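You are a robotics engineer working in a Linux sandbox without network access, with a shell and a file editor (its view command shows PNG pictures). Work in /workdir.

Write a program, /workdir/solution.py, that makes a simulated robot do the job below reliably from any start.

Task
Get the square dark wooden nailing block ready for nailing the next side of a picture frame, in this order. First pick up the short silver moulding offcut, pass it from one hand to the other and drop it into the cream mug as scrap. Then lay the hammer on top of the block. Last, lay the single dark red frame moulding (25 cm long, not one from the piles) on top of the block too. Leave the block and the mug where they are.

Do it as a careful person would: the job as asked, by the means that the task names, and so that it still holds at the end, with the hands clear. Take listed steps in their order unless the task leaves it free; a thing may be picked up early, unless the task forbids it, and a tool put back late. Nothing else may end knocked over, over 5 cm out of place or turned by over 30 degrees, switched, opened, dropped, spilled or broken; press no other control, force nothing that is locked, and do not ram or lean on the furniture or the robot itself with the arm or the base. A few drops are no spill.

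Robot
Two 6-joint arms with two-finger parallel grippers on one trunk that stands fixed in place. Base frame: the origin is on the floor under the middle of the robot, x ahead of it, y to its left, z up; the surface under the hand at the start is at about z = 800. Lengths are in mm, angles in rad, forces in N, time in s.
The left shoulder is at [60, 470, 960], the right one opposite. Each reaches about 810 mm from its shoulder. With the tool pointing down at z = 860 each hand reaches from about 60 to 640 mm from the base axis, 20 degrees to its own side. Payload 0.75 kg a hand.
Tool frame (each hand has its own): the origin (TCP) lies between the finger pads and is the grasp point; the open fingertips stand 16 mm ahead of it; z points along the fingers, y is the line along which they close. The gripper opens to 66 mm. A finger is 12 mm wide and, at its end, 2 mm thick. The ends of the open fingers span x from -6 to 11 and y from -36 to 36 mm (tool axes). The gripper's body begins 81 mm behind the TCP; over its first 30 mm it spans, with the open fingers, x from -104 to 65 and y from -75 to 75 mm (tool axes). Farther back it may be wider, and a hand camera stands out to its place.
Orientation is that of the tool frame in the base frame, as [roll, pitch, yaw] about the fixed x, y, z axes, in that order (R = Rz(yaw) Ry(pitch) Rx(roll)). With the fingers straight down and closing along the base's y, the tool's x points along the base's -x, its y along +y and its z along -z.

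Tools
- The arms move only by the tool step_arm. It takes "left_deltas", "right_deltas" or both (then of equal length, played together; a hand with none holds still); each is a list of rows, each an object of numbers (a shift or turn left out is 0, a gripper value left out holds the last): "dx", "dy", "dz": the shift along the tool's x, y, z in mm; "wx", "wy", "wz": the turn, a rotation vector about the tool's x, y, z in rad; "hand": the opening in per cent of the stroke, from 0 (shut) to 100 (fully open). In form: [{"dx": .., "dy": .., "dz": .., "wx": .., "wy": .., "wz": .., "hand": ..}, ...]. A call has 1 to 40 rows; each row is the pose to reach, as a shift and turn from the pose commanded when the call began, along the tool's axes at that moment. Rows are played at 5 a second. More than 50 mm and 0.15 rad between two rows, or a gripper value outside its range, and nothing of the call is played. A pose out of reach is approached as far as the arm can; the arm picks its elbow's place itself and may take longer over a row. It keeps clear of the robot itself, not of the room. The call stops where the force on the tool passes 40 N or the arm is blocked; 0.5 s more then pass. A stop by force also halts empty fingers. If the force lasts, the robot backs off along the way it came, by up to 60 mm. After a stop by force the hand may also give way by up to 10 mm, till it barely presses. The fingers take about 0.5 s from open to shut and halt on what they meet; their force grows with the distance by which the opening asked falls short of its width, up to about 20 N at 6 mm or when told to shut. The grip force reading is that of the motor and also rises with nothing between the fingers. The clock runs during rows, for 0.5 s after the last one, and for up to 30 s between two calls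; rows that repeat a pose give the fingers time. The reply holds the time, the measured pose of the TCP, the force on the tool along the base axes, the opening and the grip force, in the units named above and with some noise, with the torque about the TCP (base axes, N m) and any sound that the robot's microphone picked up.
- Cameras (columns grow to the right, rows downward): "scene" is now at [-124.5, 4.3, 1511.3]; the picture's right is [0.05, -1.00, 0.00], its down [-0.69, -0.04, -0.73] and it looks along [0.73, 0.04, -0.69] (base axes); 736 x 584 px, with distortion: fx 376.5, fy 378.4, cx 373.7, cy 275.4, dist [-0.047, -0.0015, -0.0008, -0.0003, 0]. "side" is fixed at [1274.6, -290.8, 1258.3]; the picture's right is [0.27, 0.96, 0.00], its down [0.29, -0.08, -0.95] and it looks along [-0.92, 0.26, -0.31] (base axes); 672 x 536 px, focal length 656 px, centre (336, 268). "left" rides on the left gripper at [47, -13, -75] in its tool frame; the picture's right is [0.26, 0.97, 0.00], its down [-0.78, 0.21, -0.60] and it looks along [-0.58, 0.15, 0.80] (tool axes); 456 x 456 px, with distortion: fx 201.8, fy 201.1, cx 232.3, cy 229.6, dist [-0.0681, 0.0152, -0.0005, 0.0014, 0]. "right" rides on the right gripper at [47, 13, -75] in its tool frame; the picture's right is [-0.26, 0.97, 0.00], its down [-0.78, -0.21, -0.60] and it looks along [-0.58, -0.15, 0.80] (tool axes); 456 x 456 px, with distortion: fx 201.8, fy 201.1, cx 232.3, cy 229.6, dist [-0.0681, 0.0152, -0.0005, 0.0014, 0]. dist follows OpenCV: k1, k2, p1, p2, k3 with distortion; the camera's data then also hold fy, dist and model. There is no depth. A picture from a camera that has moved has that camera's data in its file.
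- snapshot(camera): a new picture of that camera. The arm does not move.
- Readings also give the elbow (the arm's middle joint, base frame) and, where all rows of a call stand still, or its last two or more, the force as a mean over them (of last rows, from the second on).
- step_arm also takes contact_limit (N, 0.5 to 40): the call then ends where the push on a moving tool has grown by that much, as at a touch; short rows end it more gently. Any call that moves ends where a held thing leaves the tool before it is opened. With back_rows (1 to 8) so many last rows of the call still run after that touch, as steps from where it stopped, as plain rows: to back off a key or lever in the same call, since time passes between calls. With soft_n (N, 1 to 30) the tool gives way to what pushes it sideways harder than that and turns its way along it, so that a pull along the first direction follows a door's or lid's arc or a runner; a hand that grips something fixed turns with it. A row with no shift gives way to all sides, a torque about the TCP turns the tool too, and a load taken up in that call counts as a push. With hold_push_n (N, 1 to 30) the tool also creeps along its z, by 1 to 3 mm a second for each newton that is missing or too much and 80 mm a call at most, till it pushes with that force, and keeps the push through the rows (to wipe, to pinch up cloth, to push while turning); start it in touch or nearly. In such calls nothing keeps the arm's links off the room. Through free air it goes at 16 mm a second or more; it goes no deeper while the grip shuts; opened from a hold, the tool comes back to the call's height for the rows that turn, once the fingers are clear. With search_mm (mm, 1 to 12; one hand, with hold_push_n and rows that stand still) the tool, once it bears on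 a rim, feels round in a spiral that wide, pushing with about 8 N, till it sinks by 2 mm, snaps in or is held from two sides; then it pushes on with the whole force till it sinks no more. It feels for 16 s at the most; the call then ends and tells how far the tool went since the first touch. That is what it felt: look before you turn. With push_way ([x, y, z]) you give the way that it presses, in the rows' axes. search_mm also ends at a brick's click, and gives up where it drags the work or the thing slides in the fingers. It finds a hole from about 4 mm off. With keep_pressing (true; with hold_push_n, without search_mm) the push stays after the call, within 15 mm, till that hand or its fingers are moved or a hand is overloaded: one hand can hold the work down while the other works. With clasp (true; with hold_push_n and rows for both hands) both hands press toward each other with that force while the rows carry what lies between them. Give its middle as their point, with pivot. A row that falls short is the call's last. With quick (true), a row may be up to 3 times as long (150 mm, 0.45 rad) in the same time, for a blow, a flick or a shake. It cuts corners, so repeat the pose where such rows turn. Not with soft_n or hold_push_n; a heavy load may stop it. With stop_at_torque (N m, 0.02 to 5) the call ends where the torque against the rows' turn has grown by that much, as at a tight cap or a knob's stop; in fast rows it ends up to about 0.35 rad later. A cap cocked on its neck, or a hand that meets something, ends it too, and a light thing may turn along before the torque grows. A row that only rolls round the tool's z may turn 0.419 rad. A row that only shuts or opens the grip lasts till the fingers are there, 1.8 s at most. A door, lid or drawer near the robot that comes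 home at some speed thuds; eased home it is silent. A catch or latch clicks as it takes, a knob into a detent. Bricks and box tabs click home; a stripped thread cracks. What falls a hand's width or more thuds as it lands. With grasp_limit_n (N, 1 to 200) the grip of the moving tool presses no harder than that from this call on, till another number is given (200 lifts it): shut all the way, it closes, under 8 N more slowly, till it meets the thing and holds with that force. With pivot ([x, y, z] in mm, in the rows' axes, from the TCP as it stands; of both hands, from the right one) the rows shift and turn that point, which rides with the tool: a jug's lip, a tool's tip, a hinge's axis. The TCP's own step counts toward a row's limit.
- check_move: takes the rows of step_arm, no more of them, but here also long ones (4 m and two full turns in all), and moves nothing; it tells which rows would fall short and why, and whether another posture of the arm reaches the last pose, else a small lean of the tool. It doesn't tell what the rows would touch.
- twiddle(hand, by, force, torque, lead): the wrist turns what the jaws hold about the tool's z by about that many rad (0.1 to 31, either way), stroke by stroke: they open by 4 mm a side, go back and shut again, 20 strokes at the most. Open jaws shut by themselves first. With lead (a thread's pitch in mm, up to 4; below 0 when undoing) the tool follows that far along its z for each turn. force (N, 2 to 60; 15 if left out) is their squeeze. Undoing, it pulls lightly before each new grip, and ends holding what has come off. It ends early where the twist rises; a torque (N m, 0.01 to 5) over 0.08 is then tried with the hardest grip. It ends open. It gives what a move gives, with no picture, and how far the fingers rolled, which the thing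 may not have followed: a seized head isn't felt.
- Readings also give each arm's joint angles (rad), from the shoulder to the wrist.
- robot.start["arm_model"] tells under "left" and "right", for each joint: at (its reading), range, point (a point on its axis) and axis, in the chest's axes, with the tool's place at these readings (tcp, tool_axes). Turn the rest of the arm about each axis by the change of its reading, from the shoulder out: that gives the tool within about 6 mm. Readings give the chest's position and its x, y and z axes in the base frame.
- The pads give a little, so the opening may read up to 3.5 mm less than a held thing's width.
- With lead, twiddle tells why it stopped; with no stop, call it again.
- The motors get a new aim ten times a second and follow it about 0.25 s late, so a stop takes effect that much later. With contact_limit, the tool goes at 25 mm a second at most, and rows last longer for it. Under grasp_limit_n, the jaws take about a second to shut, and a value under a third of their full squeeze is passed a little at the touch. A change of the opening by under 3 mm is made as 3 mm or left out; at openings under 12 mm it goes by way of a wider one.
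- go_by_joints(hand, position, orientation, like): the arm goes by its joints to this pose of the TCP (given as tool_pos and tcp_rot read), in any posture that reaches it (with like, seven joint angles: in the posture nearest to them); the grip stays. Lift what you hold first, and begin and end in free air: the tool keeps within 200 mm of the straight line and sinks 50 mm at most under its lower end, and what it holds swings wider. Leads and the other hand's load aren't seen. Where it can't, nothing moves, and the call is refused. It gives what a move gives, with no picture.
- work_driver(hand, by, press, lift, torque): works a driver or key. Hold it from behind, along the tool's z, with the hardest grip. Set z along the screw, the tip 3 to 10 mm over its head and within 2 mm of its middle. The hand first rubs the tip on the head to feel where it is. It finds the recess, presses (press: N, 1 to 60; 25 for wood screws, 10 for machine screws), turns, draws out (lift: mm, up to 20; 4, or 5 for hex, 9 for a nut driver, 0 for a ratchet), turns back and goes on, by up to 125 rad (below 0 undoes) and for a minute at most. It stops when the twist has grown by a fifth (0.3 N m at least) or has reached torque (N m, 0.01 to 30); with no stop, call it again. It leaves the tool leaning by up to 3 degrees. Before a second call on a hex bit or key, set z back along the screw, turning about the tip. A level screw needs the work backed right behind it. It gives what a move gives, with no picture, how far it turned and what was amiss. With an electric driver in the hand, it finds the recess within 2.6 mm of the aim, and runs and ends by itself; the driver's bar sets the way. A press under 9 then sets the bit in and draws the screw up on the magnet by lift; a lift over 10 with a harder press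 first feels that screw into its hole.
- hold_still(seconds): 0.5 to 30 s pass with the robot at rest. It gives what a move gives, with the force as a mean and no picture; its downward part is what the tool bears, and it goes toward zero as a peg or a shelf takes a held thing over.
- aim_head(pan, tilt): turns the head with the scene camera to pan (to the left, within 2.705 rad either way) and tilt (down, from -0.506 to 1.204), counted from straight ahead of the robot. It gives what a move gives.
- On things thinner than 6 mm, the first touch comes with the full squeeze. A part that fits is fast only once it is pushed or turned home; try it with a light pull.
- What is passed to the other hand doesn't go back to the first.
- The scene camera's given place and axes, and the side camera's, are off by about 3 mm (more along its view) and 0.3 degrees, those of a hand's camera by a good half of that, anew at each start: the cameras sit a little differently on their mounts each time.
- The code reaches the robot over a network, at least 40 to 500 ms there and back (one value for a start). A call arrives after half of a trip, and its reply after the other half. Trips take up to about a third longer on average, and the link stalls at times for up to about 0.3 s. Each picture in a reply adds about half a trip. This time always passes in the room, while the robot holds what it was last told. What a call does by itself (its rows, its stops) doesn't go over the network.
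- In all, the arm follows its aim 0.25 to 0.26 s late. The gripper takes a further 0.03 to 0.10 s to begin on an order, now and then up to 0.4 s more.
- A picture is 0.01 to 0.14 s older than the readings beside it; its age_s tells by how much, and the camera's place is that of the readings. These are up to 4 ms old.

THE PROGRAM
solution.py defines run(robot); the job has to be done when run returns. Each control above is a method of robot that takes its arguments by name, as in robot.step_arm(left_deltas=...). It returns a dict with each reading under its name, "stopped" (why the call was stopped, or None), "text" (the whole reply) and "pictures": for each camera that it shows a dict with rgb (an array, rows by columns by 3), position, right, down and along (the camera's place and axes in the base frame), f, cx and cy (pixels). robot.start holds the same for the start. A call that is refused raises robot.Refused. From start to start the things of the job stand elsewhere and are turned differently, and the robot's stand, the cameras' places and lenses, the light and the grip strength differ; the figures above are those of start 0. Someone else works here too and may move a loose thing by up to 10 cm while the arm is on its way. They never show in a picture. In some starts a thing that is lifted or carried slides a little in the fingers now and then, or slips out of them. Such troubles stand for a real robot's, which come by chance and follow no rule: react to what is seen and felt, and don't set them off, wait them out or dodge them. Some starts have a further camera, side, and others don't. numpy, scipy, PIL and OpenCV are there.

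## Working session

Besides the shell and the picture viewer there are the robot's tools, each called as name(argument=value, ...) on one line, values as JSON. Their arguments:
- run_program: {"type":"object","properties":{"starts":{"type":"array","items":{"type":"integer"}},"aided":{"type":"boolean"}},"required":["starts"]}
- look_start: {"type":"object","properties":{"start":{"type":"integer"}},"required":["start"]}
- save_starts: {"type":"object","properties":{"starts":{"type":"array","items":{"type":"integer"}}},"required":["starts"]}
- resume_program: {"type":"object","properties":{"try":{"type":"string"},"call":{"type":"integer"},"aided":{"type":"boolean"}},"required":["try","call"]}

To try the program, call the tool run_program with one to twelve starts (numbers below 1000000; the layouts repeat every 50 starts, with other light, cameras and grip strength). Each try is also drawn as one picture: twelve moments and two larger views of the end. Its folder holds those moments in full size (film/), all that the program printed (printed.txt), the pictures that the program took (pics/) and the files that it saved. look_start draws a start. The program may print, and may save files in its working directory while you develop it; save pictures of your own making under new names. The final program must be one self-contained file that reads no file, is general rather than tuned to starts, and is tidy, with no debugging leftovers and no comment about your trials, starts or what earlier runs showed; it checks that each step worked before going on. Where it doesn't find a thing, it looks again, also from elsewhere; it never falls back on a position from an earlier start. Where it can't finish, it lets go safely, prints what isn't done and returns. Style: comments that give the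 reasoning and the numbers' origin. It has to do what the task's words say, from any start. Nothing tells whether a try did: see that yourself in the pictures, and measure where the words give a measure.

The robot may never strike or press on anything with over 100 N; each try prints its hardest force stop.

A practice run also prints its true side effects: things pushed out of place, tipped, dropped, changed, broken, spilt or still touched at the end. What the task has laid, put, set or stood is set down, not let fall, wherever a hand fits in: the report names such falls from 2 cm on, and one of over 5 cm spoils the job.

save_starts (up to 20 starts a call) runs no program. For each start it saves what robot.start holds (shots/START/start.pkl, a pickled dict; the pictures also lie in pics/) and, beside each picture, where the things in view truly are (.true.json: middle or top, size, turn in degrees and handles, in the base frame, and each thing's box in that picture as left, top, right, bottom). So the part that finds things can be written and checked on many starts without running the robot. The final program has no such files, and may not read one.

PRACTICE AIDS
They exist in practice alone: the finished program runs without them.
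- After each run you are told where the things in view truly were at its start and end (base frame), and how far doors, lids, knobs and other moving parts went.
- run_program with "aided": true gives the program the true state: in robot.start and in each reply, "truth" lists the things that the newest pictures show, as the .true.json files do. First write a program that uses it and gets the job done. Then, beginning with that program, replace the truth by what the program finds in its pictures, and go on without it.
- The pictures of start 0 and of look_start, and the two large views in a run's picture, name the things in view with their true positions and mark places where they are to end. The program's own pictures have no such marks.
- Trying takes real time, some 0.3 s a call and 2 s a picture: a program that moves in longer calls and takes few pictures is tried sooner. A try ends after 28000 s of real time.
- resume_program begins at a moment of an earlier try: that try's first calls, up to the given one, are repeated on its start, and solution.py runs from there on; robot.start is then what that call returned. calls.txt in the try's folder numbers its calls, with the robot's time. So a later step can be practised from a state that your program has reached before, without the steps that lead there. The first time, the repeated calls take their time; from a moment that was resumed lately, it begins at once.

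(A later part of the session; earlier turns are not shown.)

```bash
cd /workdir && cat p/a_head.py p/b_things.py p/c_seeing.py
```

```text
"""Gets the nailing block ready: the offcut goes from hand to hand into the mug, then the hammer and
the red moulding are laid on the block.

Things are found by fitting their outlines to the scene picture. The hands truly lie a centimetre or two
from where they are read, so every grip, the hand-over and the drop are corrected with the camera of the hand
that does them, and heights are found by touch. Each step is checked and, if need be, done again from
wherever the thing then lies. Lengths are in mm and angles in rad, in the base frame unless said otherwise.
"""
from collections import namedtuple
from itertools import product

import cv2
import numpy as np
from scipy.optimize import linprog
from scipy.spatial import cKDTree
from scipy.spatial.transform import Rotation


class Setback(Exception):
    """A step went wrong and is worth another try."""


class Lost(Exception):
    """A thing shows in no view."""


# ---------------------------------------------------------------------------------------------- geometry

UP = np.array([0.0, 0.0, 1.0])
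FINGERS_DOWN = np.diag([-1.0, 1.0, -1.0])


class Pose:
    """A frame: its origin p and its axes, the columns of R."""

    def __init__(self, p, R):
        self.p, self.R = np.asarray(p, float), R

    def __matmul__(self, other):
        return Pose(self.p + self.R @ other.p, self.R @ other.R)

    def inv(self):
        return Pose(-self.R.T @ self.p, self.R.T)

    def apply(self, points):
        return np.asarray(points, float) @ self.R.T + self.p

    def shifted(self, by):
        return Pose(self.p + by, self.R)

    def raised(self, height):
        return self.shifted(height * UP)

    def backed(self, distance):
        return self.shifted(-distance * self.R[:, 2])

    def turned(self, R, pivot):
        return Pose(pivot + R @ (self.p - pivot), R @ self.R)

    @property
    def yaw(self):
        return np.arctan2(self.R[1, 0], self.R[0, 0])


def turn(axis, angle):
    return Rotation.from_euler(axis, angle).as_matrix()


def spin(vector):
    return Rotation.from_rotvec(vector).as_matrix()


def flat(point, yaw):
    return Pose(point, turn('z', yaw))


def tool_axes(yaw, pitch=0.0, roll=0.0):
    """Fingers down and closing across the heading yaw; pitch swings their tips toward that heading."""
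    return turn('z', yaw) @ turn('x', roll) @ turn('y', -pitch) @ FINGERS_DOWN


def is_level(pose):
    """Whether one of the frame's axes is upright, within 3 degrees."""
    return np.abs(pose.R[2]).max() > np.cos(0.05)


def heading(yaw):
    return np.array([np.cos(yaw), np.sin(yaw), 0.0])


def wrap(angle):
    return (angle + np.pi) % (2 * np.pi) - np.pi


def unit(v):
    return v / np.maximum(np.linalg.norm(v, axis=-1, keepdims=True), 1e-9)


def excess(value, limit):
    return np.maximum(value - limit, 0)


def steps(limit, step):
    """Evenly spaced values from -limit to limit."""
    return step * np.arange(-(limit // step), limit // step + 1)


def box(xs, ys, zs):
    """All combinations of the coordinates: the corners of a box, or a grid."""
    return np.stack(np.meshgrid(xs, ys, zs), -1).reshape(-1, 3).astype(float)


def ring(radius, z, count=24):
    return np.array([radius * heading(a) + z * UP for a in np.linspace(0, 2 * np.pi, count, endpoint=False)])


# ------------------------------------------------------------------------------------------------ things
# Sizes are those of the things themselves, in their own frames.

TABLE = 800.0
BLOCK_HEIGHT, BLOCK_HALF_WIDTH = 30.0, 100.0
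BLOCK_NEAR, BLOCK_FENCE, BLOCK_FAR = -115.0, 118.0, 133.0    # the top's near edge and its fence, 7 mm high
BLOCK_TOP = TABLE + BLOCK_HEIGHT
MUG_RADIUS, MUG_HEIGHT, MUG_HANDLE = 39.0, 95.0, 38.0
MUG_RIM = TABLE + MUG_HEIGHT

# A way to lie still: the roll about the length, the height of the middle, the width that the fingers read.
Rest = namedtuple('Rest', 'roll height width')


class Shape:
    """A thing as convex parts.

    Its colours are weights for log red, green and blue under which it is darker than the table and than the
    block's top. Differences of logarithms do not depend on a camera's brightness or colour cast.
    """

    def __init__(self, name, parts, colour, colour_on_block=None):
        self.name, self.parts = name, parts
        self.colour, self.colour_on_block = np.float32(colour), np.float32(colour_on_block or colour)


class Stick(Shape):
    """A long thing along x that is gripped across, near its balance; spine points stand in for its bulk."""

    def __init__(self, name, parts, colour, colour_on_block, rests, purple=0.0, balance=0.0, bulges=()):
        super().__init__(name, parts, colour, colour_on_block)
        self.rests, self.balance = rests, np.array([balance, 0, 0])
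        self.purple = purple    # its log red and blue less twice its log green, counted from the table's
        self.opening = rests[0].width + 29    # leaves each finger more than the error after a close look
        self.half = max(part[:, 0].max() for part in parts)
        self.spine = np.vstack([box(np.linspace(-1, 1, 17) * (self.half - 5), (-6, 6), (-6, 6)), *bulges])

    def rest(self, pose):
        roll = np.arctan2(pose.R[2, 1], pose.R[2, 2])
        return min(self.rests, key=lambda rest: abs(wrap(rest.roll - roll)))

    def rolled(self, pose, rest):
        """The same place and heading, but lying another way."""
        now = self.rest(pose)
        return Pose(pose.p + (rest.height - now.height) * UP, pose.R @ turn('x', rest.roll - now.roll))


def moulding_parts(length):
    """The body and the lip of a 30 x 18 mm profile; both ends are mitred, so the outer face (-y) is longest."""
    profiles = ([(-15, -9), (-15, 7.5), (-13, 9), (-4, 8.5), (5, 6.5), (9, 5), (9, -9)],
                [(5, -1.5), (5, 6.5), (9, 5), (15, 1.5), (15, -1.5)])
    return [np.array([(end * (length / 2 - 15 - y), y, z) for y, z in profile for end in (-1, 1)])
            for profile in profiles]


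def hammer_parts():
    """The head, with the peen toward +y, and the oval handle."""
    head = np.vstack([box((-110, -89), (-40.5, 15), (-10.5, 10.5)), box((-101, -98), (46.5,), (-10.5, 10.5))])
    ovals = [np.c_[np.full(12, x), ring(1, 0, 12)[:, :2] * radii]
             for x, radii in ((-117, (8, 6.5)), (113, (12, 10)), (117, (9, 7)))]
    return [head, np.vstack(ovals)]


FACE_UP, ON_EDGE, FACE_DOWN = Rest(0.0, 9.0, 29.0), Rest(np.pi / 2, 15.0, 17.0), Rest(np.pi, 9.0, 29.0)
# Silver is less red and bluer than wood, the red moulding is dark in green, and the hammer's handle is darker
# than the table but only less red than the block. The hammer balances just behind its head.
OFFCUT = Stick('silver offcut', moulding_parts(100), (1, 0, -0.7), None, [FACE_UP, ON_EDGE, FACE_DOWN])
HELD_OFFCUT = Shape(OFFCUT.name, OFFCUT.parts, (0.8, 0, -0.2))    # held up, its sides mirror the table's hue
MOULDING = Stick('red moulding', moulding_parts(251), (-0.3, 0.8, 0), None, [FACE_UP, ON_EDGE, FACE_DOWN], 0.35)
HAMMER = Stick('hammer', hammer_parts(), (0, 0, 0.6), (3, -3, 0), [Rest(0.0, 10.5, 17.0), Rest(np.pi, 10.5, 17.0)],
               -0.1, balance=-75.0, bulges=[box((-106, -93), (-38, -20, 20, 42), (0,))])
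# The mug is found by its shaded mouth within the bright rim; the block's origin is the middle of its top.
MUG = Shape('mug', [ring(35.5, 0)], (0, 0, 1))
BLOCK = Shape('block', [box((BLOCK_NEAR, BLOCK_FAR), (-BLOCK_HALF_WIDTH, BLOCK_HALF_WIDTH), (-BLOCK_HEIGHT, 0)),
                        box((BLOCK_FENCE, BLOCK_FAR), (-BLOCK_HALF_WIDTH, BLOCK_HALF_WIDTH), (0, 7))], (0, 0, 0.6))

# A finger in sections: z, least and greatest x, and y outward from its pad, in the tool's frame, as measured in the
# hands' pictures. The second outline is generous and includes the knuckle, to mask a hand's fingers in its own camera.
FINGER = [[(16, -1.5, 8, 0.5, 2.5), (-36, -15, 21, 5, 25.5)], [(-36, -15, 21, 5, 25.5), (-81, -19, 15, 5.5, 29)]]
FINGER_MASK = [[(18, -3, 10, -1, 3), (-45, -15, 19, -1, 29), (-100, -18, 21, -2, 60)],
               [(-32, -14, 19, 14, 60), (-50, -14, 27, 12, 62), (-100, -14, 30, 12, 62)]]


def finger_parts(opening, outlines):
    return [np.vstack([box((x0, x1), side * (opening / 2 + np.array([y0, y1])), (z,)) for z, x0, x1, y0, y1 in sections])
            for sections in outlines for side in (-1, 1)]


def hand_shape(opening):
    """The black fingers and the rail that they run on."""
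    return Shape('hand', finger_parts(opening, FINGER) + [box((-30, 30), (-80, 80), (-81, -131))], (0.3, 0.3, 0.3))


# ------------------------------------------------------------------------------------------------ seeing

def silhouette(part, eye):
    """The corners, edges and outward normals of a convex part's outline as seen from eye."""
    rays = unit(part - eye)
    widest = np.unravel_index(np.argmin(rays @ rays.T), (len(rays), len(rays)))
    ahead = unit(rays[widest[0]] + rays[widest[1]])
    across = np.linalg.svd(ahead[None])[2][1:]
    drawn = 1000 * rays @ across.T / np.maximum(rays @ ahead, 0.01)[:, None]
    corners = part[cv2.convexHull(drawn.astype(np.float32), returnPoints=False).ravel()]
    edges = np.roll(corners, -1, 0) - corners
    normals = unit(np.cross(edges, corners - eye))
    return corners, edges, normals * np.sign(np.sum(normals * (corners - part.mean(axis=0))))


def outline(parts, eye, count):
    """Points and normals on the joint outline of the parts, evenly spread as seen from eye."""
    hulls = [silhouette(part, eye) for part in parts]
    corners, edges, normals = (np.vstack(column) for column in zip(*hulls))
    ends = np.cumsum(np.linalg.norm(unit(corners + edges - eye) - unit(corners - eye), axis=1))
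    places = np.interp((np.arange(count) + 0.5) / count * ends[-1], np.r_[0, ends], np.arange(len(ends) + 1))
    index, share = places.astype(int), places % 1
    near, far = (np.linalg.norm(points - eye, axis=1)[index] for points in (corners, corners + edges))
    share = share * near / (share * near + (1 - share) * far)    # undoes the foreshortening along an edge
    points, normals = corners[index] + share[:, None] * edges[index], normals[index]
    covered = np.any([((points + normals - eye) @ hull[2].T < 0).all(axis=1) for hull in hulls], axis=0)
    return points[~covered], normals[~covered]


def sample(image, pixels):
    return cv2.remap(image, pixels.astype(np.float32), None, cv2.INTER_LINEAR, borderValue=np.nan)


def soften(contrast):
    """Levels contrasts off, so that a whole faint outline beats a few stark edges."""
    return contrast / (np.abs(contrast) + 0.1)


# quality: the share of the outline in view that shows as an edge; seen: the share in view; score ranks fits.
Fit = namedtuple('Fit', 'pose quality seen score')


class View:
    """A picture with its camera, and masks for what is hidden, what is the block's top and what may be a stick."""

    def __init__(self, picture):
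        u, _, vt = np.linalg.svd(np.array([picture['right'], picture['down'], picture['along']], float).T)
        self.pose = Pose(picture['position'], u @ vt)
        self.focal = (picture['f'], picture.get('fy', picture['f']))
        self.centre = (picture['cx'], picture['cy'])
        self.dist = [float(k) for k in picture.get('dist', np.zeros(5))]
        self.log = np.log(cv2.GaussianBlur(picture['rgb'].astype(np.float32), (0, 0), 0.7) + 10)    # +10 tames grain
        self.hidden = np.pad(np.zeros(np.subtract(self.log.shape[:2], 4), bool), 2, constant_values=True)
        self.on_block = np.zeros_like(self.hidden)
        self.likely = None

    def pixels(self, points):
        """Projects points given in the camera's frame, with OpenCV's distortion."""
        depth = np.maximum(points[..., 2], 1.0)
        x, y = points[..., 0] / depth, points[..., 1] / depth
        r2 = np.minimum(x * x + y * y, 4.0)    # the polynomial holds only within the picture
        k1, k2, p1, p2, k3 = self.dist
        radial = 1 + r2 * (k1 + r2 * (k2 + r2 * k3)) + 2 * (p1 * y + p2 * x)
        return np.stack([(x * radial + p2 * r2) * self.focal[0] + self.centre[0],
                         (y * radial + p1 * r2) * self.focal[1] + self.centre[1]], -1)

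    def project(self, points):
        return self.pixels((points - self.pose.p) @ self.pose.R)

    def colours(self, points):
        return sample(self.log, self.project(points)[None])[0]

    def colours_on_table(self, points):
        """The colours at those of the points that are neither hidden nor seen against the block."""
        x, y = np.clip(self.project(points).round().astype(int), 0, np.subtract(self.hidden.shape[::-1], 1)).T
        return self.log[y, x][~(self.hidden[y, x] | self.on_block[y, x])]

    def pixel_size(self, point):
        return np.linalg.norm(point - self.pose.p) / self.focal[0]

    def mask(self, parts, pose):
        mask = np.zeros(self.hidden.shape, np.uint8)
        for part in parts:
            corners, edges, _ = silhouette(pose.apply(part), self.pose.p)
            points = corners[:, None] + np.linspace(0, 1, 12, endpoint=False)[:, None] * edges[:, None]
            cv2.fillPoly(mask, [np.clip(self.project(points.reshape(-1, 3)), -4000, 4000).round().astype(np.int32)], 1)
        return mask > 0

    def hide(self, parts, pose):
        self.hidden |= self.mask(parts, pose)

    def hide_balls(self, centres, radii):
        rows, columns = np.indices(self.hidden.shape)
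        for centre, (x, y), radius in zip(centres, self.project(centres), radii):
            self.hidden |= np.hypot(columns - x, rows - y) < radius / self.pixel_size(centre)

    def mark_block(self, block, seam=7.0):
        """Tells the block's top from the table, and hides its sides and fence, whose edges would mislead."""
        inner, outer = BLOCK_HALF_WIDTH - seam, BLOCK_HALF_WIDTH + seam
        self.on_block = self.mask([box((BLOCK_NEAR + seam, BLOCK_FENCE - seam), (-inner, inner), (0,))], block)
        whole = box((BLOCK_NEAR - seam, BLOCK_FAR + seam), (-outer, outer), (-BLOCK_HEIGHT, 7))
        self.hidden |= self.mask([whole], block) & ~self.on_block

    def compare(self, first, places):
        """A stick can only be where it lay in the first picture or where the picture has changed since.

        The head comes back to its aim only within a few pixels, so the first picture is shifted into line, and a
        shade counts as new only if no neighbouring pixel had it.
        """
        size, around = self.hidden.shape[::-1], np.ones((5, 5))
        (x, y), _ = cv2.phaseCorrelate(first.log.mean(axis=2), self.log.mean(axis=2), cv2.createHanningWindow(size, cv2.CV_32F))
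        before = cv2.warpAffine(first.log, np.float32([[1, 0, x], [0, 1, y]]), size)
        change = np.maximum(self.log - cv2.dilate(before, around), cv2.erode(before, around) - self.log)
        likely = (change.max(axis=2) > 0.08) & ~self.hidden
        for stick, pose in places.items():
            likely |= self.mask(stick.parts, pose)
        self.likely = cv2.dilate(likely.astype(np.float32), np.ones((7, 7)))

    def is_likely(self, points):
        return np.ones(len(points), bool) if self.likely is None else sample(self.likely, self.project(points)[None])[0] > 0

    def shades(self, shape, blur=0.01):
        """The picture weighted so that the shape is dark; NaN where hidden."""
        on_table, on_block = (cv2.GaussianBlur(self.log @ colour, (0, 0), blur)
                              for colour in (shape.colour, shape.colour_on_block))
        return np.where(self.hidden, np.nan, np.where(self.on_block, on_block, on_table)).astype(np.float32)

    def outline(self, shape, pose, count):
        return outline(shape.parts, pose.inv().apply(self.pose.p), count)

    def search(self, shape, poses, shifts, reach, keep=6):
        """Tries each pose at each shift, comparing the shades at reach inside and outside the outline.

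        Returns the best few that differ from each other.
        """
        image = self.shades(shape, 0.4 * reach / self.pixel_size(poses[0].p))
        moves = (shifts @ self.pose.R).astype(np.float32)[:, None]
        found = []
        for pose in poses:
            points, normals = self.outline(shape, pose, 56)
            pairs = (self.pose.inv() @ pose).apply(np.vstack([points - reach * normals, points + reach * normals]))
            inside, outside = np.hsplit(sample(image, self.pixels(moves + pairs.astype(np.float32))), 2)
            scores = np.nan_to_num(soften(outside - inside), nan=0.25).mean(axis=1)    # hidden: neither for nor against
            for _ in range(3):
                best = np.argmax(scores)
                found.append((scores[best], pose.shifted(shifts[best])))
                scores[np.linalg.norm(shifts - shifts[best], axis=1) < 25] = -1
        kept = []
        for _, pose in sorted(found, key=lambda item: -item[0]):
            if all(np.linalg.norm(pose.p - other.p) > 15 or np.trace(pose.R.T @ other.R) < 2.9 for other in kept):
                kept.append(pose)
                if len(kept) == keep:
                    break
        return kept

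    def refine(self, shape, start, spread, reach, anchor=(0, 0, 0)):
        """Draws the outline to the nearest edges within reach, by robust least squares.

        spread is how far the pose may plausibly be off: three shifts, and three turns about the anchor.
        """
        image, pivot, spread = self.shades(shape), start.apply(anchor), np.array(spread, float)
        pixel = self.pixel_size(pivot)

        def posed(change):
            return start.turned(spin(change[3:] * spread[3:]), pivot).shifted(change[:3] * spread[:3])

        def edges(pose, offsets):
            points, normals = self.outline(shape, pose, 200)
            at = self.project(pose.apply(points))
            tangents = np.cross(normals, unit(points - pose.inv().apply(self.pose.p)))
            outward = unit((self.project(pose.apply(points + 0.5 * tangents)) - at)[:, ::-1] * (1, -1))
            outward *= np.sign(np.sum(outward * (self.project(pose.apply(points + 0.5 * normals)) - at), 1))[:, None]
            lines, step = at[:, None] + offsets[:, None] * outward[:, None], 1.3 * outward[:, None]
            return points, at, outward, sample(image, lines + step) - sample(image, lines - step)

        change = np.zeros(6)
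        for span in np.maximum(reach / pixel * np.array([1, 1, 0.7, 0.5, 0.3, 0.2]), 2.0):
            offsets = steps(span, 0.33)
            points, at, outward, contrast = edges(posed(change), offsets)
            strength = soften(np.nan_to_num(contrast) / 2) * (1 - 0.3 * (offsets / span) ** 2)
            gaps = offsets[strength.argmax(axis=1)]
            trust = np.maximum(strength.max(axis=1), 0) * ~np.isnan(contrast[:, len(offsets) // 2])
            slopes = np.array([np.sum((self.project(posed(change + nudge).apply(points)) - at) * outward, 1) / 0.02
                               for nudge in 0.02 * np.eye(6)]).T
            step = np.zeros(6)
            for _ in range(6):
                weights = 0.3 * trust / (1 + ((gaps - slopes @ step) / (0.3 * span)) ** 2)
                step = np.linalg.solve(slopes.T * weights @ slopes + np.eye(6), slopes.T @ (weights * gaps) - change)
            change += step
        contrast = edges(posed(change), np.array([-1, 0, 1]) * max(0.7, 0.6 / pixel))[3].max(axis=1)
        seen, contrast = np.mean(~np.isnan(contrast)), contrast[~np.isnan(contrast)]
        if len(contrast) < 12:
            return Fit(start, 0.0, 0.0, 0.0)
        quality = np.clip(contrast / 0.12, -1, 1).mean()    # a step of 12 % is well above grain and wood figure
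        score = seen * (quality + 0.3 * soften(contrast).mean()) + 0.6 * (1 - seen) - 0.002 * change @ change
        return Fit(posed(change), quality, seen, score)


def best_of(fits):
    return max(fits, key=lambda fit: fit.score)
```

```bash
cd /workdir && cat p/d_bench.py p/e_arms.py
```

```text
# ------------------------------------------------------------------------------------------------- bench

WORK_AREA = ((480, 0), (310, 580))    # the middle and half size of what the hands reach of the table
ON_A_SURFACE = (6, 6, 1, 0.01, 0.01, 0.1)    # a lying thing can only be off in x, y and yaw


def is_cream(view, mug):
    """Any dark spot fits the mouth's outline; the mug's rim is as bright as the table, and its mouth a plain shade of it."""
    rim, mouth = (np.median(view.colours(mug.apply(ring(radius, 0))), axis=0) for radius in (MUG_RADIUS - 1.5, 25))
    return rim[2] > np.percentile(view.log[..., 2], 70) - 0.2 and (mouth - rim).min() > -1.1 and np.ptp(mouth - rim) < 0.4


def strangeness(view, stick, pose):
    """How far the hues inside and around an outline are from the stick's and the bare table's.

    Light and shadow make up to 0.45 of it; drawer fronts, piles and the table's edge make more.
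    """
    points, normals = view.outline(stick, pose, 100)
    inside, around = (view.colours_on_table(pose.apply(points + step * normals)) for step in (-5, 12))
    table = view.colours_on_table(box(WORK_AREA[0][0] + steps(250, 25), steps(400, 25), (TABLE,)))
    if min(len(inside), len(around), len(table)) < 10:
        return 0.0
    inside, around = inside - np.median(table, axis=0), around - np.median(table, axis=0)
    return (np.abs(inside @ (1, -2, 1) - stick.purple).mean() + np.ptp(around, axis=1).mean()
            + 0.4 * np.mean(around.mean(axis=1) < -0.6))


class Bench:
    """Where the things were last known to be."""

    def __init__(self):
        self.where = {}
        self.carried = set()
        self.tried = []    # each grip tried so far, with the stick and the place where it lay

    def depth_on_block(self, points):
        """How far inside the edges of the block's top each point is; negative outside."""
        x, y, _ = np.moveaxis(self.where[BLOCK].inv().apply(points), -1, 0)
        return np.minimum(np.minimum(x - BLOCK_NEAR, BLOCK_FAR - x), BLOCK_HALF_WIDTH - np.abs(y))

    def come_to_rest(self, stick, point, yaw, rest):
        """The stick's pose with its weight as low as table and block allow; it may lean on the block's edge."""
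        level = Pose([*point[:2], TABLE + rest.height], turn('z', yaw) @ turn('x', rest.roll))
        spine, balance = level.apply(stick.spine), level.apply(stick.balance)
        lifted = self.depth_on_block(spine) > 4
        if not lifted.any():
            return level
        levers = np.c_[np.ones(len(spine)), spine[:, :2] - balance[:2]]
        rise, *slopes = linprog([1, 0, 0], -levers, -BLOCK_HEIGHT * lifted, bounds=[(0, None), (-0.6, 0.6), (-0.6, 0.6)]).x
        return level.turned(spin(np.arctan([slopes[1], -slopes[0], 0])), balance).raised(rise)

    def lies_on_block(self, stick):
        """Whether it lies level on the top itself, its middle and its weight a finger's width inside the edges."""
        pose = self.where[stick]
        depth = self.depth_on_block(pose.apply([np.zeros(3), stick.balance])).min()
        return is_level(pose) and depth > 15 and self.overlap(stick, pose) < 0.3

    def gap_to_block(self, points):
        local = self.where[BLOCK].inv().apply(points)
        return np.min([np.linalg.norm(local - np.clip(local, part.min(axis=0), part.max(axis=0)), axis=1)
                       for part in BLOCK.parts], axis=0)

    def gap_to_mug(self, points):
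        """The offcut may stand above the rim, and the handle is allowed for on all sides."""
        across = np.linalg.norm(points[:, :2] - self.where[MUG].p[:2], axis=1)
        return np.min([np.hypot(excess(across, radius), excess(points[:, 2], top)) for radius, top in
                       ((MUG_RADIUS + 4, MUG_RIM + 15), (MUG_RADIUS + MUG_HANDLE, MUG_RIM - 12))], axis=0)

    def gap_to_others(self, points, stick):
        spines = [self.where[other].apply(other.spine) for other in (OFFCUT, HAMMER, MOULDING)
                  if other in self.where and other is not stick]
        return cKDTree(np.vstack(spines)).query(points)[0] - 9 if spines else np.full(points.shape[:-1], np.inf)

    def locate(self, view, shape, region=WORK_AREA):
        """Notes where the shape is found in the region; returns whether it is."""
        fits = (self.fit_stick if isinstance(shape, Stick) else self.fit_upright)(view, shape, *region)
        fits = [fit for fit in fits if fit.seen > 0.4 and fit.quality > self.least_quality(view, shape, fit.pose)]
        if fits:
            self.where[shape] = best_of(fits).pose
        return bool(fits)

    def least_quality(self, view, shape, pose):
        """On the table a whole outline shows. Against the block's grain and chips part of it is lost, most of all
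        the wooden handle's; there less is asked if a change in the picture backs the fit.
        """
        if not isinstance(shape, Stick):
            return 0.75
        if self.depth_on_block(pose.apply(shape.spine)).max() < 0:
            return 0.82
        return (0.55 if shape is HAMMER else 0.7) - 0.15 * (view.likely is not None)

    def mask(self, view, shape):
        if shape is BLOCK:
            view.mark_block(self.where[BLOCK])
        elif shape is MUG:
            view.hide([np.vstack([ring(MUG_RADIUS + 3, 0), ring(MUG_RADIUS + 3, -MUG_HEIGHT)])], self.where[MUG])
        else:
            view.hide(shape.parts, self.where[shape])

    def fit_upright(self, view, shape, middle, span):
        if shape in self.where:    # others move a thing by 10 cm at most
            middle, span = self.where[shape].p, (130, 130)
        if shape is BLOCK:    # it stands with its fence toward the back
            poses, cell = [flat([*middle[:2], BLOCK_TOP], yaw) for yaw in steps(0.5, 0.1)], 8
        else:
            poses, cell = [flat([*middle[:2], MUG_RIM], 0)], 3
        shifts = box(steps(span[0], cell), steps(span[1], cell), (0,))
        fits = [view.refine(shape, pose, ON_A_SURFACE, 8)
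                for part in np.array_split(shifts, 6) for pose in view.search(shape, poses, part, cell, keep=3)]
        return [fit for fit in fits if shape is BLOCK or is_cream(view, fit.pose)]

    def locate_across_mug(self, view):
        """Notes the offcut's place if it has come to lie across the mug's rim; returns whether it has."""
        shifts, mug = box(steps(24, 3), steps(24, 3), (0,)), self.where[MUG].p
        poses = [Pose(mug + rest.height * UP, turn('z', yaw) @ turn('x', rest.roll))
                 for rest in OFFCUT.rests for yaw in steps(np.pi, 0.15)]
        fit = best_of(view.refine(OFFCUT, pose, ON_A_SURFACE, 5) for pose in view.search(OFFCUT, poses, shifts, 3))
        across = fit.seen > 0.6 and fit.quality > 0.78    # the mug's own edges make up to 0.6
        if across:
            self.where[OFFCUT] = fit.pose
        return across

    def fit_stick(self, view, stick, middle, span):
        # The steps in yaw and place keep the stick's ends within the search's reach.
        yaws = np.linspace(0, 2 * np.pi, int(stick.half / 2), endpoint=False)
        middle, shifts = np.r_[middle[:2], TABLE + 10], box(steps(span[0], 6), steps(span[1], 6), (0,))
        shifts = shifts[view.is_likely(middle + shifts)]
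        if not len(shifts):
            return []
        fits = []
        poses = [flat(middle, yaw) for yaw in yaws]
        starts = view.search(stick, poses, shifts, 5.5, keep=8)
        if stick in self.where:    # a faint outline near its last place must not be crowded out by stark ones
            near = shifts[np.linalg.norm((middle + shifts - self.where[stick].p)[:, :2], axis=1) < 110]
            starts += view.search(stick, poses, near, 5.5, keep=4) if len(near) else []
        for found in starts:
            ends = found.apply([(-stick.half, 0, 0), (stick.half, 0, 0)])
            for rest in stick.rests:
                fit = view.refine(stick, self.rest_in_line(view.pose.p, stick, ends, rest), ON_A_SURFACE, 8)
                pose = self.come_to_rest(stick, fit.pose.p, fit.pose.yaw, rest)
                strange = strangeness(view, stick, pose)
                if strange < 0.6 if view.likely is None else view.is_likely(pose.apply(stick.spine)).mean() > 0.75:
                    fits.append(fit._replace(pose=pose, score=fit.score - self.doubt(stick, pose) - 1.5 * excess(strange, 0.3)))
        return fits

    def doubt(self, stick, pose):
        """Unless a picture clearly says so, a stick has not rolled over, swung round, gone far or climbed the block,
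        and it does not lie where another one does.
        """
        last = self.where.get(stick, flat(pose.p, pose.yaw))
        return (0.04 * (stick.rest(pose) is not stick.rest(last)) + 0.06 * (np.cos(pose.yaw - last.yaw) < 0)
                + 0.1 * (np.linalg.norm(pose.p - last.p) > 200) + 0.3 * (pose.p[2] > TABLE + 20 and stick not in self.carried)
                + 0.4 * self.overlap(stick, pose))

    def overlap(self, stick, pose):
        """The share of the stick that is within a shadow's width of another one."""
        return np.mean(self.gap_to_others(pose.apply(stick.spine), stick) < 12)

    def rest_in_line(self, eye, stick, ends, rest):
        """A picture gives only the rays to a stick's ends; the heights come from what it would rest on there."""
        for _ in range(3):
            along = ends[1] - ends[0]
            pose = self.come_to_rest(stick, ends.mean(axis=0), np.arctan2(along[1], along[0]), rest)
            heights = pose.apply([(-stick.half, 0, 0), (stick.half, 0, 0)])[:, 2]
            ends = eye + (ends - eye) * ((heights - eye[2]) / (ends[:, 2] - eye[2]))[:, None]
        return pose


# -------------------------------------------------------------------------------------------------- arms

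UPPER_ARM, FOREARM, WRIST_TO_TCP = 305.8, 300.0, 200.0    # between the joints of the arm model
MAX_STRETCH = 590.0    # shoulder to wrist, a little short of a straight elbow
STROKE, FINGERTIP, PAD_X = 66.0, 16.0, 3.0    # the pads' middle lies 3 mm along the tool's x


class Arm:
    def __init__(self, rig, side):
        self.rig, self.side = rig, side
        start = rig.robot.start
        self.shoulder = np.add(start['chest position'], start['arm_model'][side]['point'][1])
        self.outward = np.sign(self.shoulder[1])
        self.park = Pose([330, 470 * self.outward, 1080], tool_axes(0))    # clear of the scene camera's view
        self.load, self.held, self.load_width = None, None, None    # the thing, its pose in the tool, its width
        self.origin = None    # the tool's pose over the free table that the load came from

    @property
    def pose(self):
        reading = self.rig.reading
        return Pose(reading[self.side + '_tool_pos'], turn('xyz', reading[self.side + '_tcp_rot']))

    @property
    def width(self):
        return self.rig.reading[self.side + '_gripper_width']

    @property
    def push(self):
        """The upward force on the tool, friction included."""
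        return self.rig.reading[self.side + '_wrist_force'][2]

    def wrist(self, pose):
        return pose.backed(WRIST_TO_TCP).p

    def stretch(self, pose):
        return np.linalg.norm(self.wrist(pose) - self.shoulder)

    def azimuth(self, pose):
        x, y, _ = self.wrist(pose) - self.shoulder
        return np.arctan2(y, x)

    def elbow(self, pose):
        stretch = self.stretch(pose)
        cosine = (UPPER_ARM ** 2 + stretch ** 2 - FOREARM ** 2) / (2 * UPPER_ARM * stretch)
        rise = np.arcsin((self.wrist(pose) - self.shoulder)[2] / stretch) + np.arccos(np.clip(cosine, -1, 1))
        return self.shoulder + UPPER_ARM * (np.cos(rise) * heading(self.azimuth(pose)) + np.sin(rise) * UP)

    def wrist_bend(self, pose):
        return np.arccos(np.clip(unit(self.wrist(pose) - self.elbow(pose)) @ pose.R[:, 2], -1, 1))

    def balls(self, pose, opening):
        """Centres and radii of balls that fill the camera, the gripper's body, the fingers and the forearm."""
        balls = [(47, 0, -75, 24), (-80, 0, -103, 28), (0, 0, -165, 35)] + [(0, y, -118, 30) for y in steps(78, 39)]
        for z, beyond_pad, radius in ((11, 1, 5), (-4, 4, 7), (-22, 8, 11), (-45, 14, 17), (-72, 20, 22)):
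            balls += [(PAD_X, side * (opening / 2 + beyond_pad), z, radius) for side in (-1, 1)]
        balls = np.array(balls)
        forearm = np.linspace(self.wrist(pose), self.elbow(pose), 7)
        return np.vstack([pose.apply(balls[:, :3]), forearm]), np.r_[balls[:, 3], np.full(7, 36)]

    def check_reach(self, pose):
        if self.stretch(pose) > UPPER_ARM + FOREARM:
            raise Setback(f'the {self.side} hand does not reach that far')

    def within_reach(self, pose):
        x, y, z = self.wrist(pose) - self.shoulder
        return pose.shifted(-excess(np.hypot(x, y), np.sqrt(MAX_STRETCH ** 2 - z ** 2)) * heading(self.azimuth(pose)))

    def lean_and_yaw(self, pose):
        """The tool's lean from straight down and its yaw, counted so that no path crosses the last joint's stop."""
        lean = unit(np.cross(-UP, pose.R[:, 2])) * np.arccos(np.clip(-pose.R[2, 2], -1, 1))
        yaw, azimuth = Pose(pose.p, spin(-lean) @ pose.R @ FINGERS_DOWN).yaw, self.azimuth(pose)
        return np.r_[lean, azimuth + wrap(yaw - azimuth)]

    def path(self, start, goal, count):
        """Poses on the straight way, eased in and out."""
        first, last = self.lean_and_yaw(start), self.lean_and_yaw(goal)
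        poses = []
        for share in (1 - np.cos(np.pi * np.arange(1, count + 1) / count)) / 2:
            angles = first + share * (last - first)
            poses.append(self.within_reach(Pose(start.p + share * (goal.p - start.p), spin(angles[:3]) @ tool_axes(angles[3]))))
        return poses

    def rows_needed(self, goal, step):
        """Easing makes the fastest row 1.6 times the mean, which keeps it under 50 mm and 0.15 rad."""
        swing = np.linalg.norm(self.lean_and_yaw(goal) - self.lean_and_yaw(self.pose))
        return int(np.ceil(max(np.linalg.norm(goal.p - self.pose.p) / step, swing / 0.075, 1)))

    def move(self, goal, step=25.0, opening=None):
        self.rig.move({self: goal}, step, opening)

    def settle(self, goal):
        """Friction leaves the tool short of its aim; asking for what is still missing takes that up."""
        for _ in range(3):
            off = self.within_reach(goal).inv() @ self.pose
            if np.linalg.norm(off.p) < 2.5 and Rotation.from_matrix(off.R).magnitude() < 0.02:
                return
            self.move(goal)

    def sink(self, goal, step=12.0):
        """Lowers the tool in steps until it bears on something or reaches goal; returns whether it bears.

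        At long reach friction reads as up to 40 N along the arm, which would trip a contact limit, and the tool
        may stick for 30 mm of command. Upward, friction reads under 9 N, so a touch is told by that push alone.
        """
        for _ in range(30):
            left = self.pose.p[2] - goal.p[2]
            if self.push > 11:
                # Fingertips that press on wood jam as they open or shut. The arm gives way at 2 N a mm or less,
                # so this takes the push off without lifting them.
                self.move(self.pose.raised(self.push / 2))
                return True
            if left < 3:
                break
            give = min(self.stretch(self.pose) / 500, 1)    # a folded arm is stiffer
            self.move(goal.raised(left - min(give * step, give * (17 - self.push), left + 4)), 12)
        return False

    def fingers(self, opening):
        """A stop by force halts the fingers on their way; the order is then given again."""
        for _ in range(3):
            self.rig.call('step_arm', **{self.side + '_deltas': [{'hand': per_cent(opening)}] * 2})
            if not self.rig.reading['stopped']:
                return
        raise Setback(self.rig.reading['stopped'])

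    def grips(self, width):
        """Whether the fingers squeeze something that wide; the pads give by up to 3.5 mm."""
        return abs(self.width - width) < 5 and self.rig.reading[self.side + '_gripper_force'] > 8

    def take_load(self, stick, held):
        self.load, self.held, self.load_width, self.origin = stick, held, self.width, self.pose

    def release(self, gap=18.0):
        self.load = None
        self.fingers(self.width + gap)


def per_cent(opening):
    return float(np.clip(100 * opening / STROKE, 0, 100))


def row(shift, opening):
    values = np.r_[shift.p, Rotation.from_matrix(shift.R).as_rotvec()]
    numbers = dict(zip(('dx', 'dy', 'dz', 'wx', 'wy', 'wz'), map(float, values)))
    return numbers if opening is None else {**numbers, 'hand': per_cent(opening)}


class Rig:
    """The robot with its latest readings."""

    def __init__(self, robot, bench):
        self.robot, self.bench, self.reading = robot, bench, robot.start
        self.arms = Arm(self, 'left'), Arm(self, 'right')

    def call(self, name, **arguments):
        """Makes a call, then checks that the hands still hold what they held."""
        try:
            self.reading = getattr(self.robot, name)(**arguments)
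        except self.robot.Refused as refusal:
            raise Setback(f'refused: {refusal}')
        for arm in self.arms:
            stick = arm.load
            if stick and abs(arm.width - arm.load_width) > 7:
                self.bench.where[stick] = arm.pose @ arm.held
                arm.load_width = arm.width
                if arm.width < 8:
                    arm.load = None
                raise Setback(f'the {stick.name} slipped in the {arm.side} hand')

    def view(self, camera):
        view = View(self.robot.snapshot(camera=camera)['pictures'][camera])
        for arm in self.arms:
            if camera == arm.side:
                view.hide(finger_parts(arm.width, FINGER_MASK), arm.pose)
            elif camera == 'scene':    # the balls are grown by the error of the readings
                centres, radii = arm.balls(arm.pose, arm.width)
                view.hide_balls(centres, radii + 15)
        return view

    def move(self, goals, step=25.0, opening=None):
        """Moves the arms to their goals at step mm a row.

        Near full stretch friction alone can hold an arm back or read as the 40 N that stop a call; there the move
        is taken up again.
        """
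        for _ in range(4):
            trouble = self.play(goals, step, opening)
            if not trouble:
                return
            if max(arm.stretch(arm.pose) for arm in goals) < 560:
                break
        raise Setback(trouble)

    def play(self, goals, step, opening):
        """Plays the straight ways to the goals; returns what went wrong, if anything.

        Rows count from the measured pose but are added to the commanded one, so what makes up for sag is kept.
        """
        count = max(arm.rows_needed(goal, step) for arm, goal in goals.items())
        paths = {arm: [arm.pose] + arm.path(arm.pose, goal, count) for arm, goal in goals.items()}
        for first in range(0, count, 36):
            deltas = {}
            for arm, path in paths.items():
                rows = [row(path[first].inv() @ pose, 0 if arm.load else opening) for pose in path[first + 1:first + 37]]
                deltas[arm.side + '_deltas'] = rows + rows[-1:]
            self.call('step_arm', **deltas)
            if self.reading['stopped']:
                return self.reading['stopped']
        if any(np.linalg.norm(arm.pose.p - path[-1].p) > 55 for arm, path in paths.items()):
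            return 'an arm fell short'
```

```bash
cd /workdir && cat p/f_plan.py
```

```text
# ---------------------------------------------------------------------------------------------- planning
# Choices are ranked by a cost in which 10 is about a mild lean of the tool and 100 is likely trouble.

PITCHES = np.radians(np.arange(0, 41, 5))    # beyond 40 degrees the hand's camera comes down on the thing
CARRY = 50.0    # above the block's top: a hanging hammer head clears it, and what slips has not far to fall


class Grip(namedtuple('Grip', 'along way pitch roll')):
    """Where on a stick's length the pads close, which way the hand heads along it (1 or -1), and how it leans."""

    def tool(self, stick, pose):
        """The tool's pose at the stick, with the lowest corner of the open fingers level with its underside."""
        rest, x = stick.rest(pose), self.way * pose.R[:, 0]
        y = unit(np.cross(UP, x))
        lean = tool_axes(0, self.pitch, self.roll)
        corners = box((PAD_X - 5, PAD_X + 5), np.array([-0.5, 0.5]) * stick.opening, (FINGERTIP,)) @ lean.T
        pads = lean @ (PAD_X, 0, FINGERTIP - 9)
        frame = Pose(pose.apply([self.along, 0, 0]), np.c_[x, y, np.cross(x, y)])
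        return frame @ Pose([-pads[0], -pads[1], -rest.height - corners[:, 2].min()], lean)

    def above(self, stick, place):
        """Where the way down onto place begins.

        A pinch is a weak hinge. Where the hammer's head is behind the fingers it can sag until it hangs, and would
        jam if lowered straight; coming down at a slant from the head's side lays it flat again.
        """
        slant = 45.0 if stick is HAMMER and self.way > 0 else 0.0
        return self.tool(stick, place).shifted(CARRY * UP - slant * place.R[:, 0])

    def cost(self):
        pitch, roll = np.degrees([self.pitch, self.roll])
        return 0.25 * pitch + 0.5 * abs(roll) + 0.06 * roll ** 2


def cheapest(plans):
    return min(plans, key=lambda plan: plan.cost)


def stretch_cost(stretch):
    return 5 * excess(stretch, MAX_STRETCH - 4) + 0.2 * excess(stretch, 560)


def posture_cost(arm, tool):
    """Keeps off a straight elbow, a straight wrist and the stops of the last two joints (2.2 and 3.05 rad)."""
    twist, bend = abs(arm.lean_and_yaw(tool)[3] - arm.azimuth(tool)), arm.wrist_bend(tool)
    return (stretch_cost(arm.stretch(tool)) + 2 * twist + 60 * excess(twist, 2.0)
            + 150 * excess(0.35, bend) + 300 * excess(bend, 2.0))


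def tool_cost(bench, arm, stick, tool, opening):
    """Posture and nearness to other things. It is judged 10 mm up, as the fingertips are meant to touch down."""
    centres, radii = arm.balls(tool.raised(10), opening)
    gaps = ((bench.gap_to_mug(centres), 25), (bench.gap_to_block(centres), 8), (bench.gap_to_others(centres, stick), 12))
    return posture_cost(arm, tool.raised(20)) + sum(3 * excess(wanted, (gap - radii).min()) for gap, wanted in gaps)


Pick = namedtuple('Pick', 'cost arm grip')


def pick_options(bench, arm, stick, pitches=PITCHES, behind=0.0):
    """For each way round and pitch, the pick with the best roll; behind sets the pads back."""
    pose = bench.where[stick]
    rolls = np.radians(steps(24 if stick is HAMMER else 16, 4))    # only the handle is round enough for more
    failed = [grip for thing, place, grip in bench.tried if thing is stick and np.linalg.norm(place - pose.p) < 10]
    for way, pitch in product((1, -1), pitches):
        # The more the fingers lean, the farther from the hammer's head they must close.
        along = stick.balance[0] - way * behind + (1 + 15 * pitch) * (stick is HAMMER)
        grips = [Grip(along, way, pitch, roll) for roll in rolls]
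        cost, grip = min((grip.cost() + tool_cost(bench, arm, stick, grip.tool(stick, pose), stick.opening), grip)
                         for grip in grips)
        # What has left the stick lying where it was would likely do so again.
        yield Pick(cost + sum(12 for old in failed if old.way == way and abs(old.pitch - pitch) < 0.1), arm, grip)


def places_on_block(bench, stick, rest):
    """Poses for the stick on the block's top, best first, with their costs.

    Both things are about as long as the top, so they lie side by side: the hammer in the right half, where the
    right hand reaches, and the moulding in the left.
    """
    if stick is HAMMER:
        options = box(steps(70, 5), np.arange(-65, 0, 5), np.radians(np.arange(0, 360, 5)))
    else:
        options = box(np.arange(-50, -15, 5), np.arange(35, 75, 5), np.radians(np.r_[steps(15, 5), 180 + steps(15, 5)]))
    middles, yaws = options[:, :2], options[:, 2:]
    spine = stick.spine @ turn('x', rest.roll).T
    x = middles[:, :1] + np.cos(yaws) * spine[:, 0] - np.sin(yaws) * spine[:, 1]
    y = middles[:, 1:] + np.sin(yaws) * spine[:, 0] + np.cos(yaws) * spine[:, 1]
    inside = np.minimum(x - BLOCK_NEAR, BLOCK_HALF_WIDTH - np.abs(y))
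    middle_inside = np.minimum(middles[:, 0] - BLOCK_NEAR, BLOCK_HALF_WIDTH - np.abs(middles[:, 1]))
    cost = 0.3 * excess(6, inside.min(axis=1)) + 0.6 * excess(55, middle_inside)
    if stick is HAMMER:    # the head lies wholly on the top; only the handle's end may bear on the fence
        head = spine[:, 0] < stick.balance[0]
        cost += 3 * excess(6, inside[:, head].min(axis=1)) + 3 * excess(x[:, head].max(axis=1), BLOCK_FENCE - 22)
        cost += 15 * (x.max(axis=1) > BLOCK_FENCE - 17) + 2 * excess(y.max(axis=1), 10)
    else:
        cost += 2 * excess(x.max(axis=1), BLOCK_FENCE - 30)
    block = bench.where[BLOCK]
    cost += 1.5 * excess(35, bench.gap_to_others(block.apply(np.stack([x, y, 0 * x + 10], -1)), stick).min(axis=1))
    best = np.argsort(cost)[:1500]
    return [block @ Pose([*middles[i], rest.height], turn('z', yaws[i, 0]) @ turn('x', rest.roll)) for i in best], cost[best]


Transfer = namedtuple('Transfer', 'cost arm grip release place')


def plan_transfer(bench, arms, stick):
    """Chooses arm, grip and place together, since near full reach one lean has to serve both ends."""
    rest = stick.rest(bench.where[stick])
    places, place_costs = places_on_block(bench, stick, rest)
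    origins, axes = np.array([place.p for place in places]), np.array([place.R for place in places])
    plans = []
    for arm in arms:
        for pick_cost, _, grip in pick_options(bench, arm, stick):
            # A roll that only the pick needs can be given up: the thing then rocks level as it is set down.
            for roll in {grip.roll, grip.roll / 2, 0.0}:
                release = grip._replace(roll=roll)
                tool = places[0].inv() @ release.tool(stick, places[0]).raised(20)
                stretches = np.linalg.norm(origins + axes @ arm.wrist(tool) - arm.shoulder, axis=1)
                for i in np.argsort(place_costs + stretch_cost(stretches))[:5]:
                    cost = tool_cost(bench, arm, stick, release.tool(stick, places[i]), rest.width + 18)
                    centres, radii = arm.balls(release.above(stick, places[i]), rest.width)
                    cost += 3 * excess(20, (bench.gap_to_mug(centres) - radii).min())
                    cost += pick_cost + place_costs[i] + 40 * abs(grip.roll - roll)
                    plans.append(Transfer(cost, arm, grip, release, places[i]))
    return cheapest(plans)


Pull = namedtuple('Pull', 'cost tool opening drag')


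def plan_pull(bench, arm, stick):
    """How to draw a far stick closer over the table: gripped anywhere, or else hooked with shut fingers."""
    pose = bench.where[stick]
    spine, balance = pose.apply(stick.spine), pose.apply(stick.balance)
    x, y, _ = balance - arm.shoulder
    azimuth = np.arctan2(y, x)
    holds = [(30 * abs(roll) + 0.05 * abs(along), Grip(along, way, PITCHES[-1], roll).tool(stick, pose), stick.opening)
             for along, way, roll in product(steps(stick.half - 35, 20), (1, -1), np.radians(steps(24, 8)))
             if stick is not HAMMER or along > stick.balance[0]]
    # A hook needs room beside the stick, and far from its balance it would only turn it.
    tips = (spine + 32 * heading(azimuth)) * (1, 1, 0) + (TABLE + 5) * UP
    holds += [(20 + 0.5 * np.linalg.norm(tip - balance), Pose(tip, tool_axes(azimuth, PITCHES[-1])).backed(FINGERTIP), 0)
              for tip in tips[cKDTree(spine).query(tips)[0] > 20]]
    _, tool, opening = min(holds, key=lambda hold: hold[0] + tool_cost(bench, arm, stick, *hold[1:]))
    pulls = []
    for swerve, length in product(steps(0.6, 0.3), (70, 100, 130)):
        drag = -length * heading(azimuth + swerve)
        swept = np.vstack([spine + share * drag for share in (0.33, 0.67, 1)])
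        gaps = bench.gap_to_mug(swept), bench.gap_to_block(swept), bench.gap_to_others(swept, stick)
        cost = tool_cost(bench, arm, stick, tool.shifted(drag), opening) + sum(2 * excess(30, gap.min()) for gap in gaps)
        pulls.append(Pull(cost + 0.3 * excess(np.hypot(x + drag[0], y + drag[1]), 540), tool, opening, drag))
    return cheapest(pulls)
```

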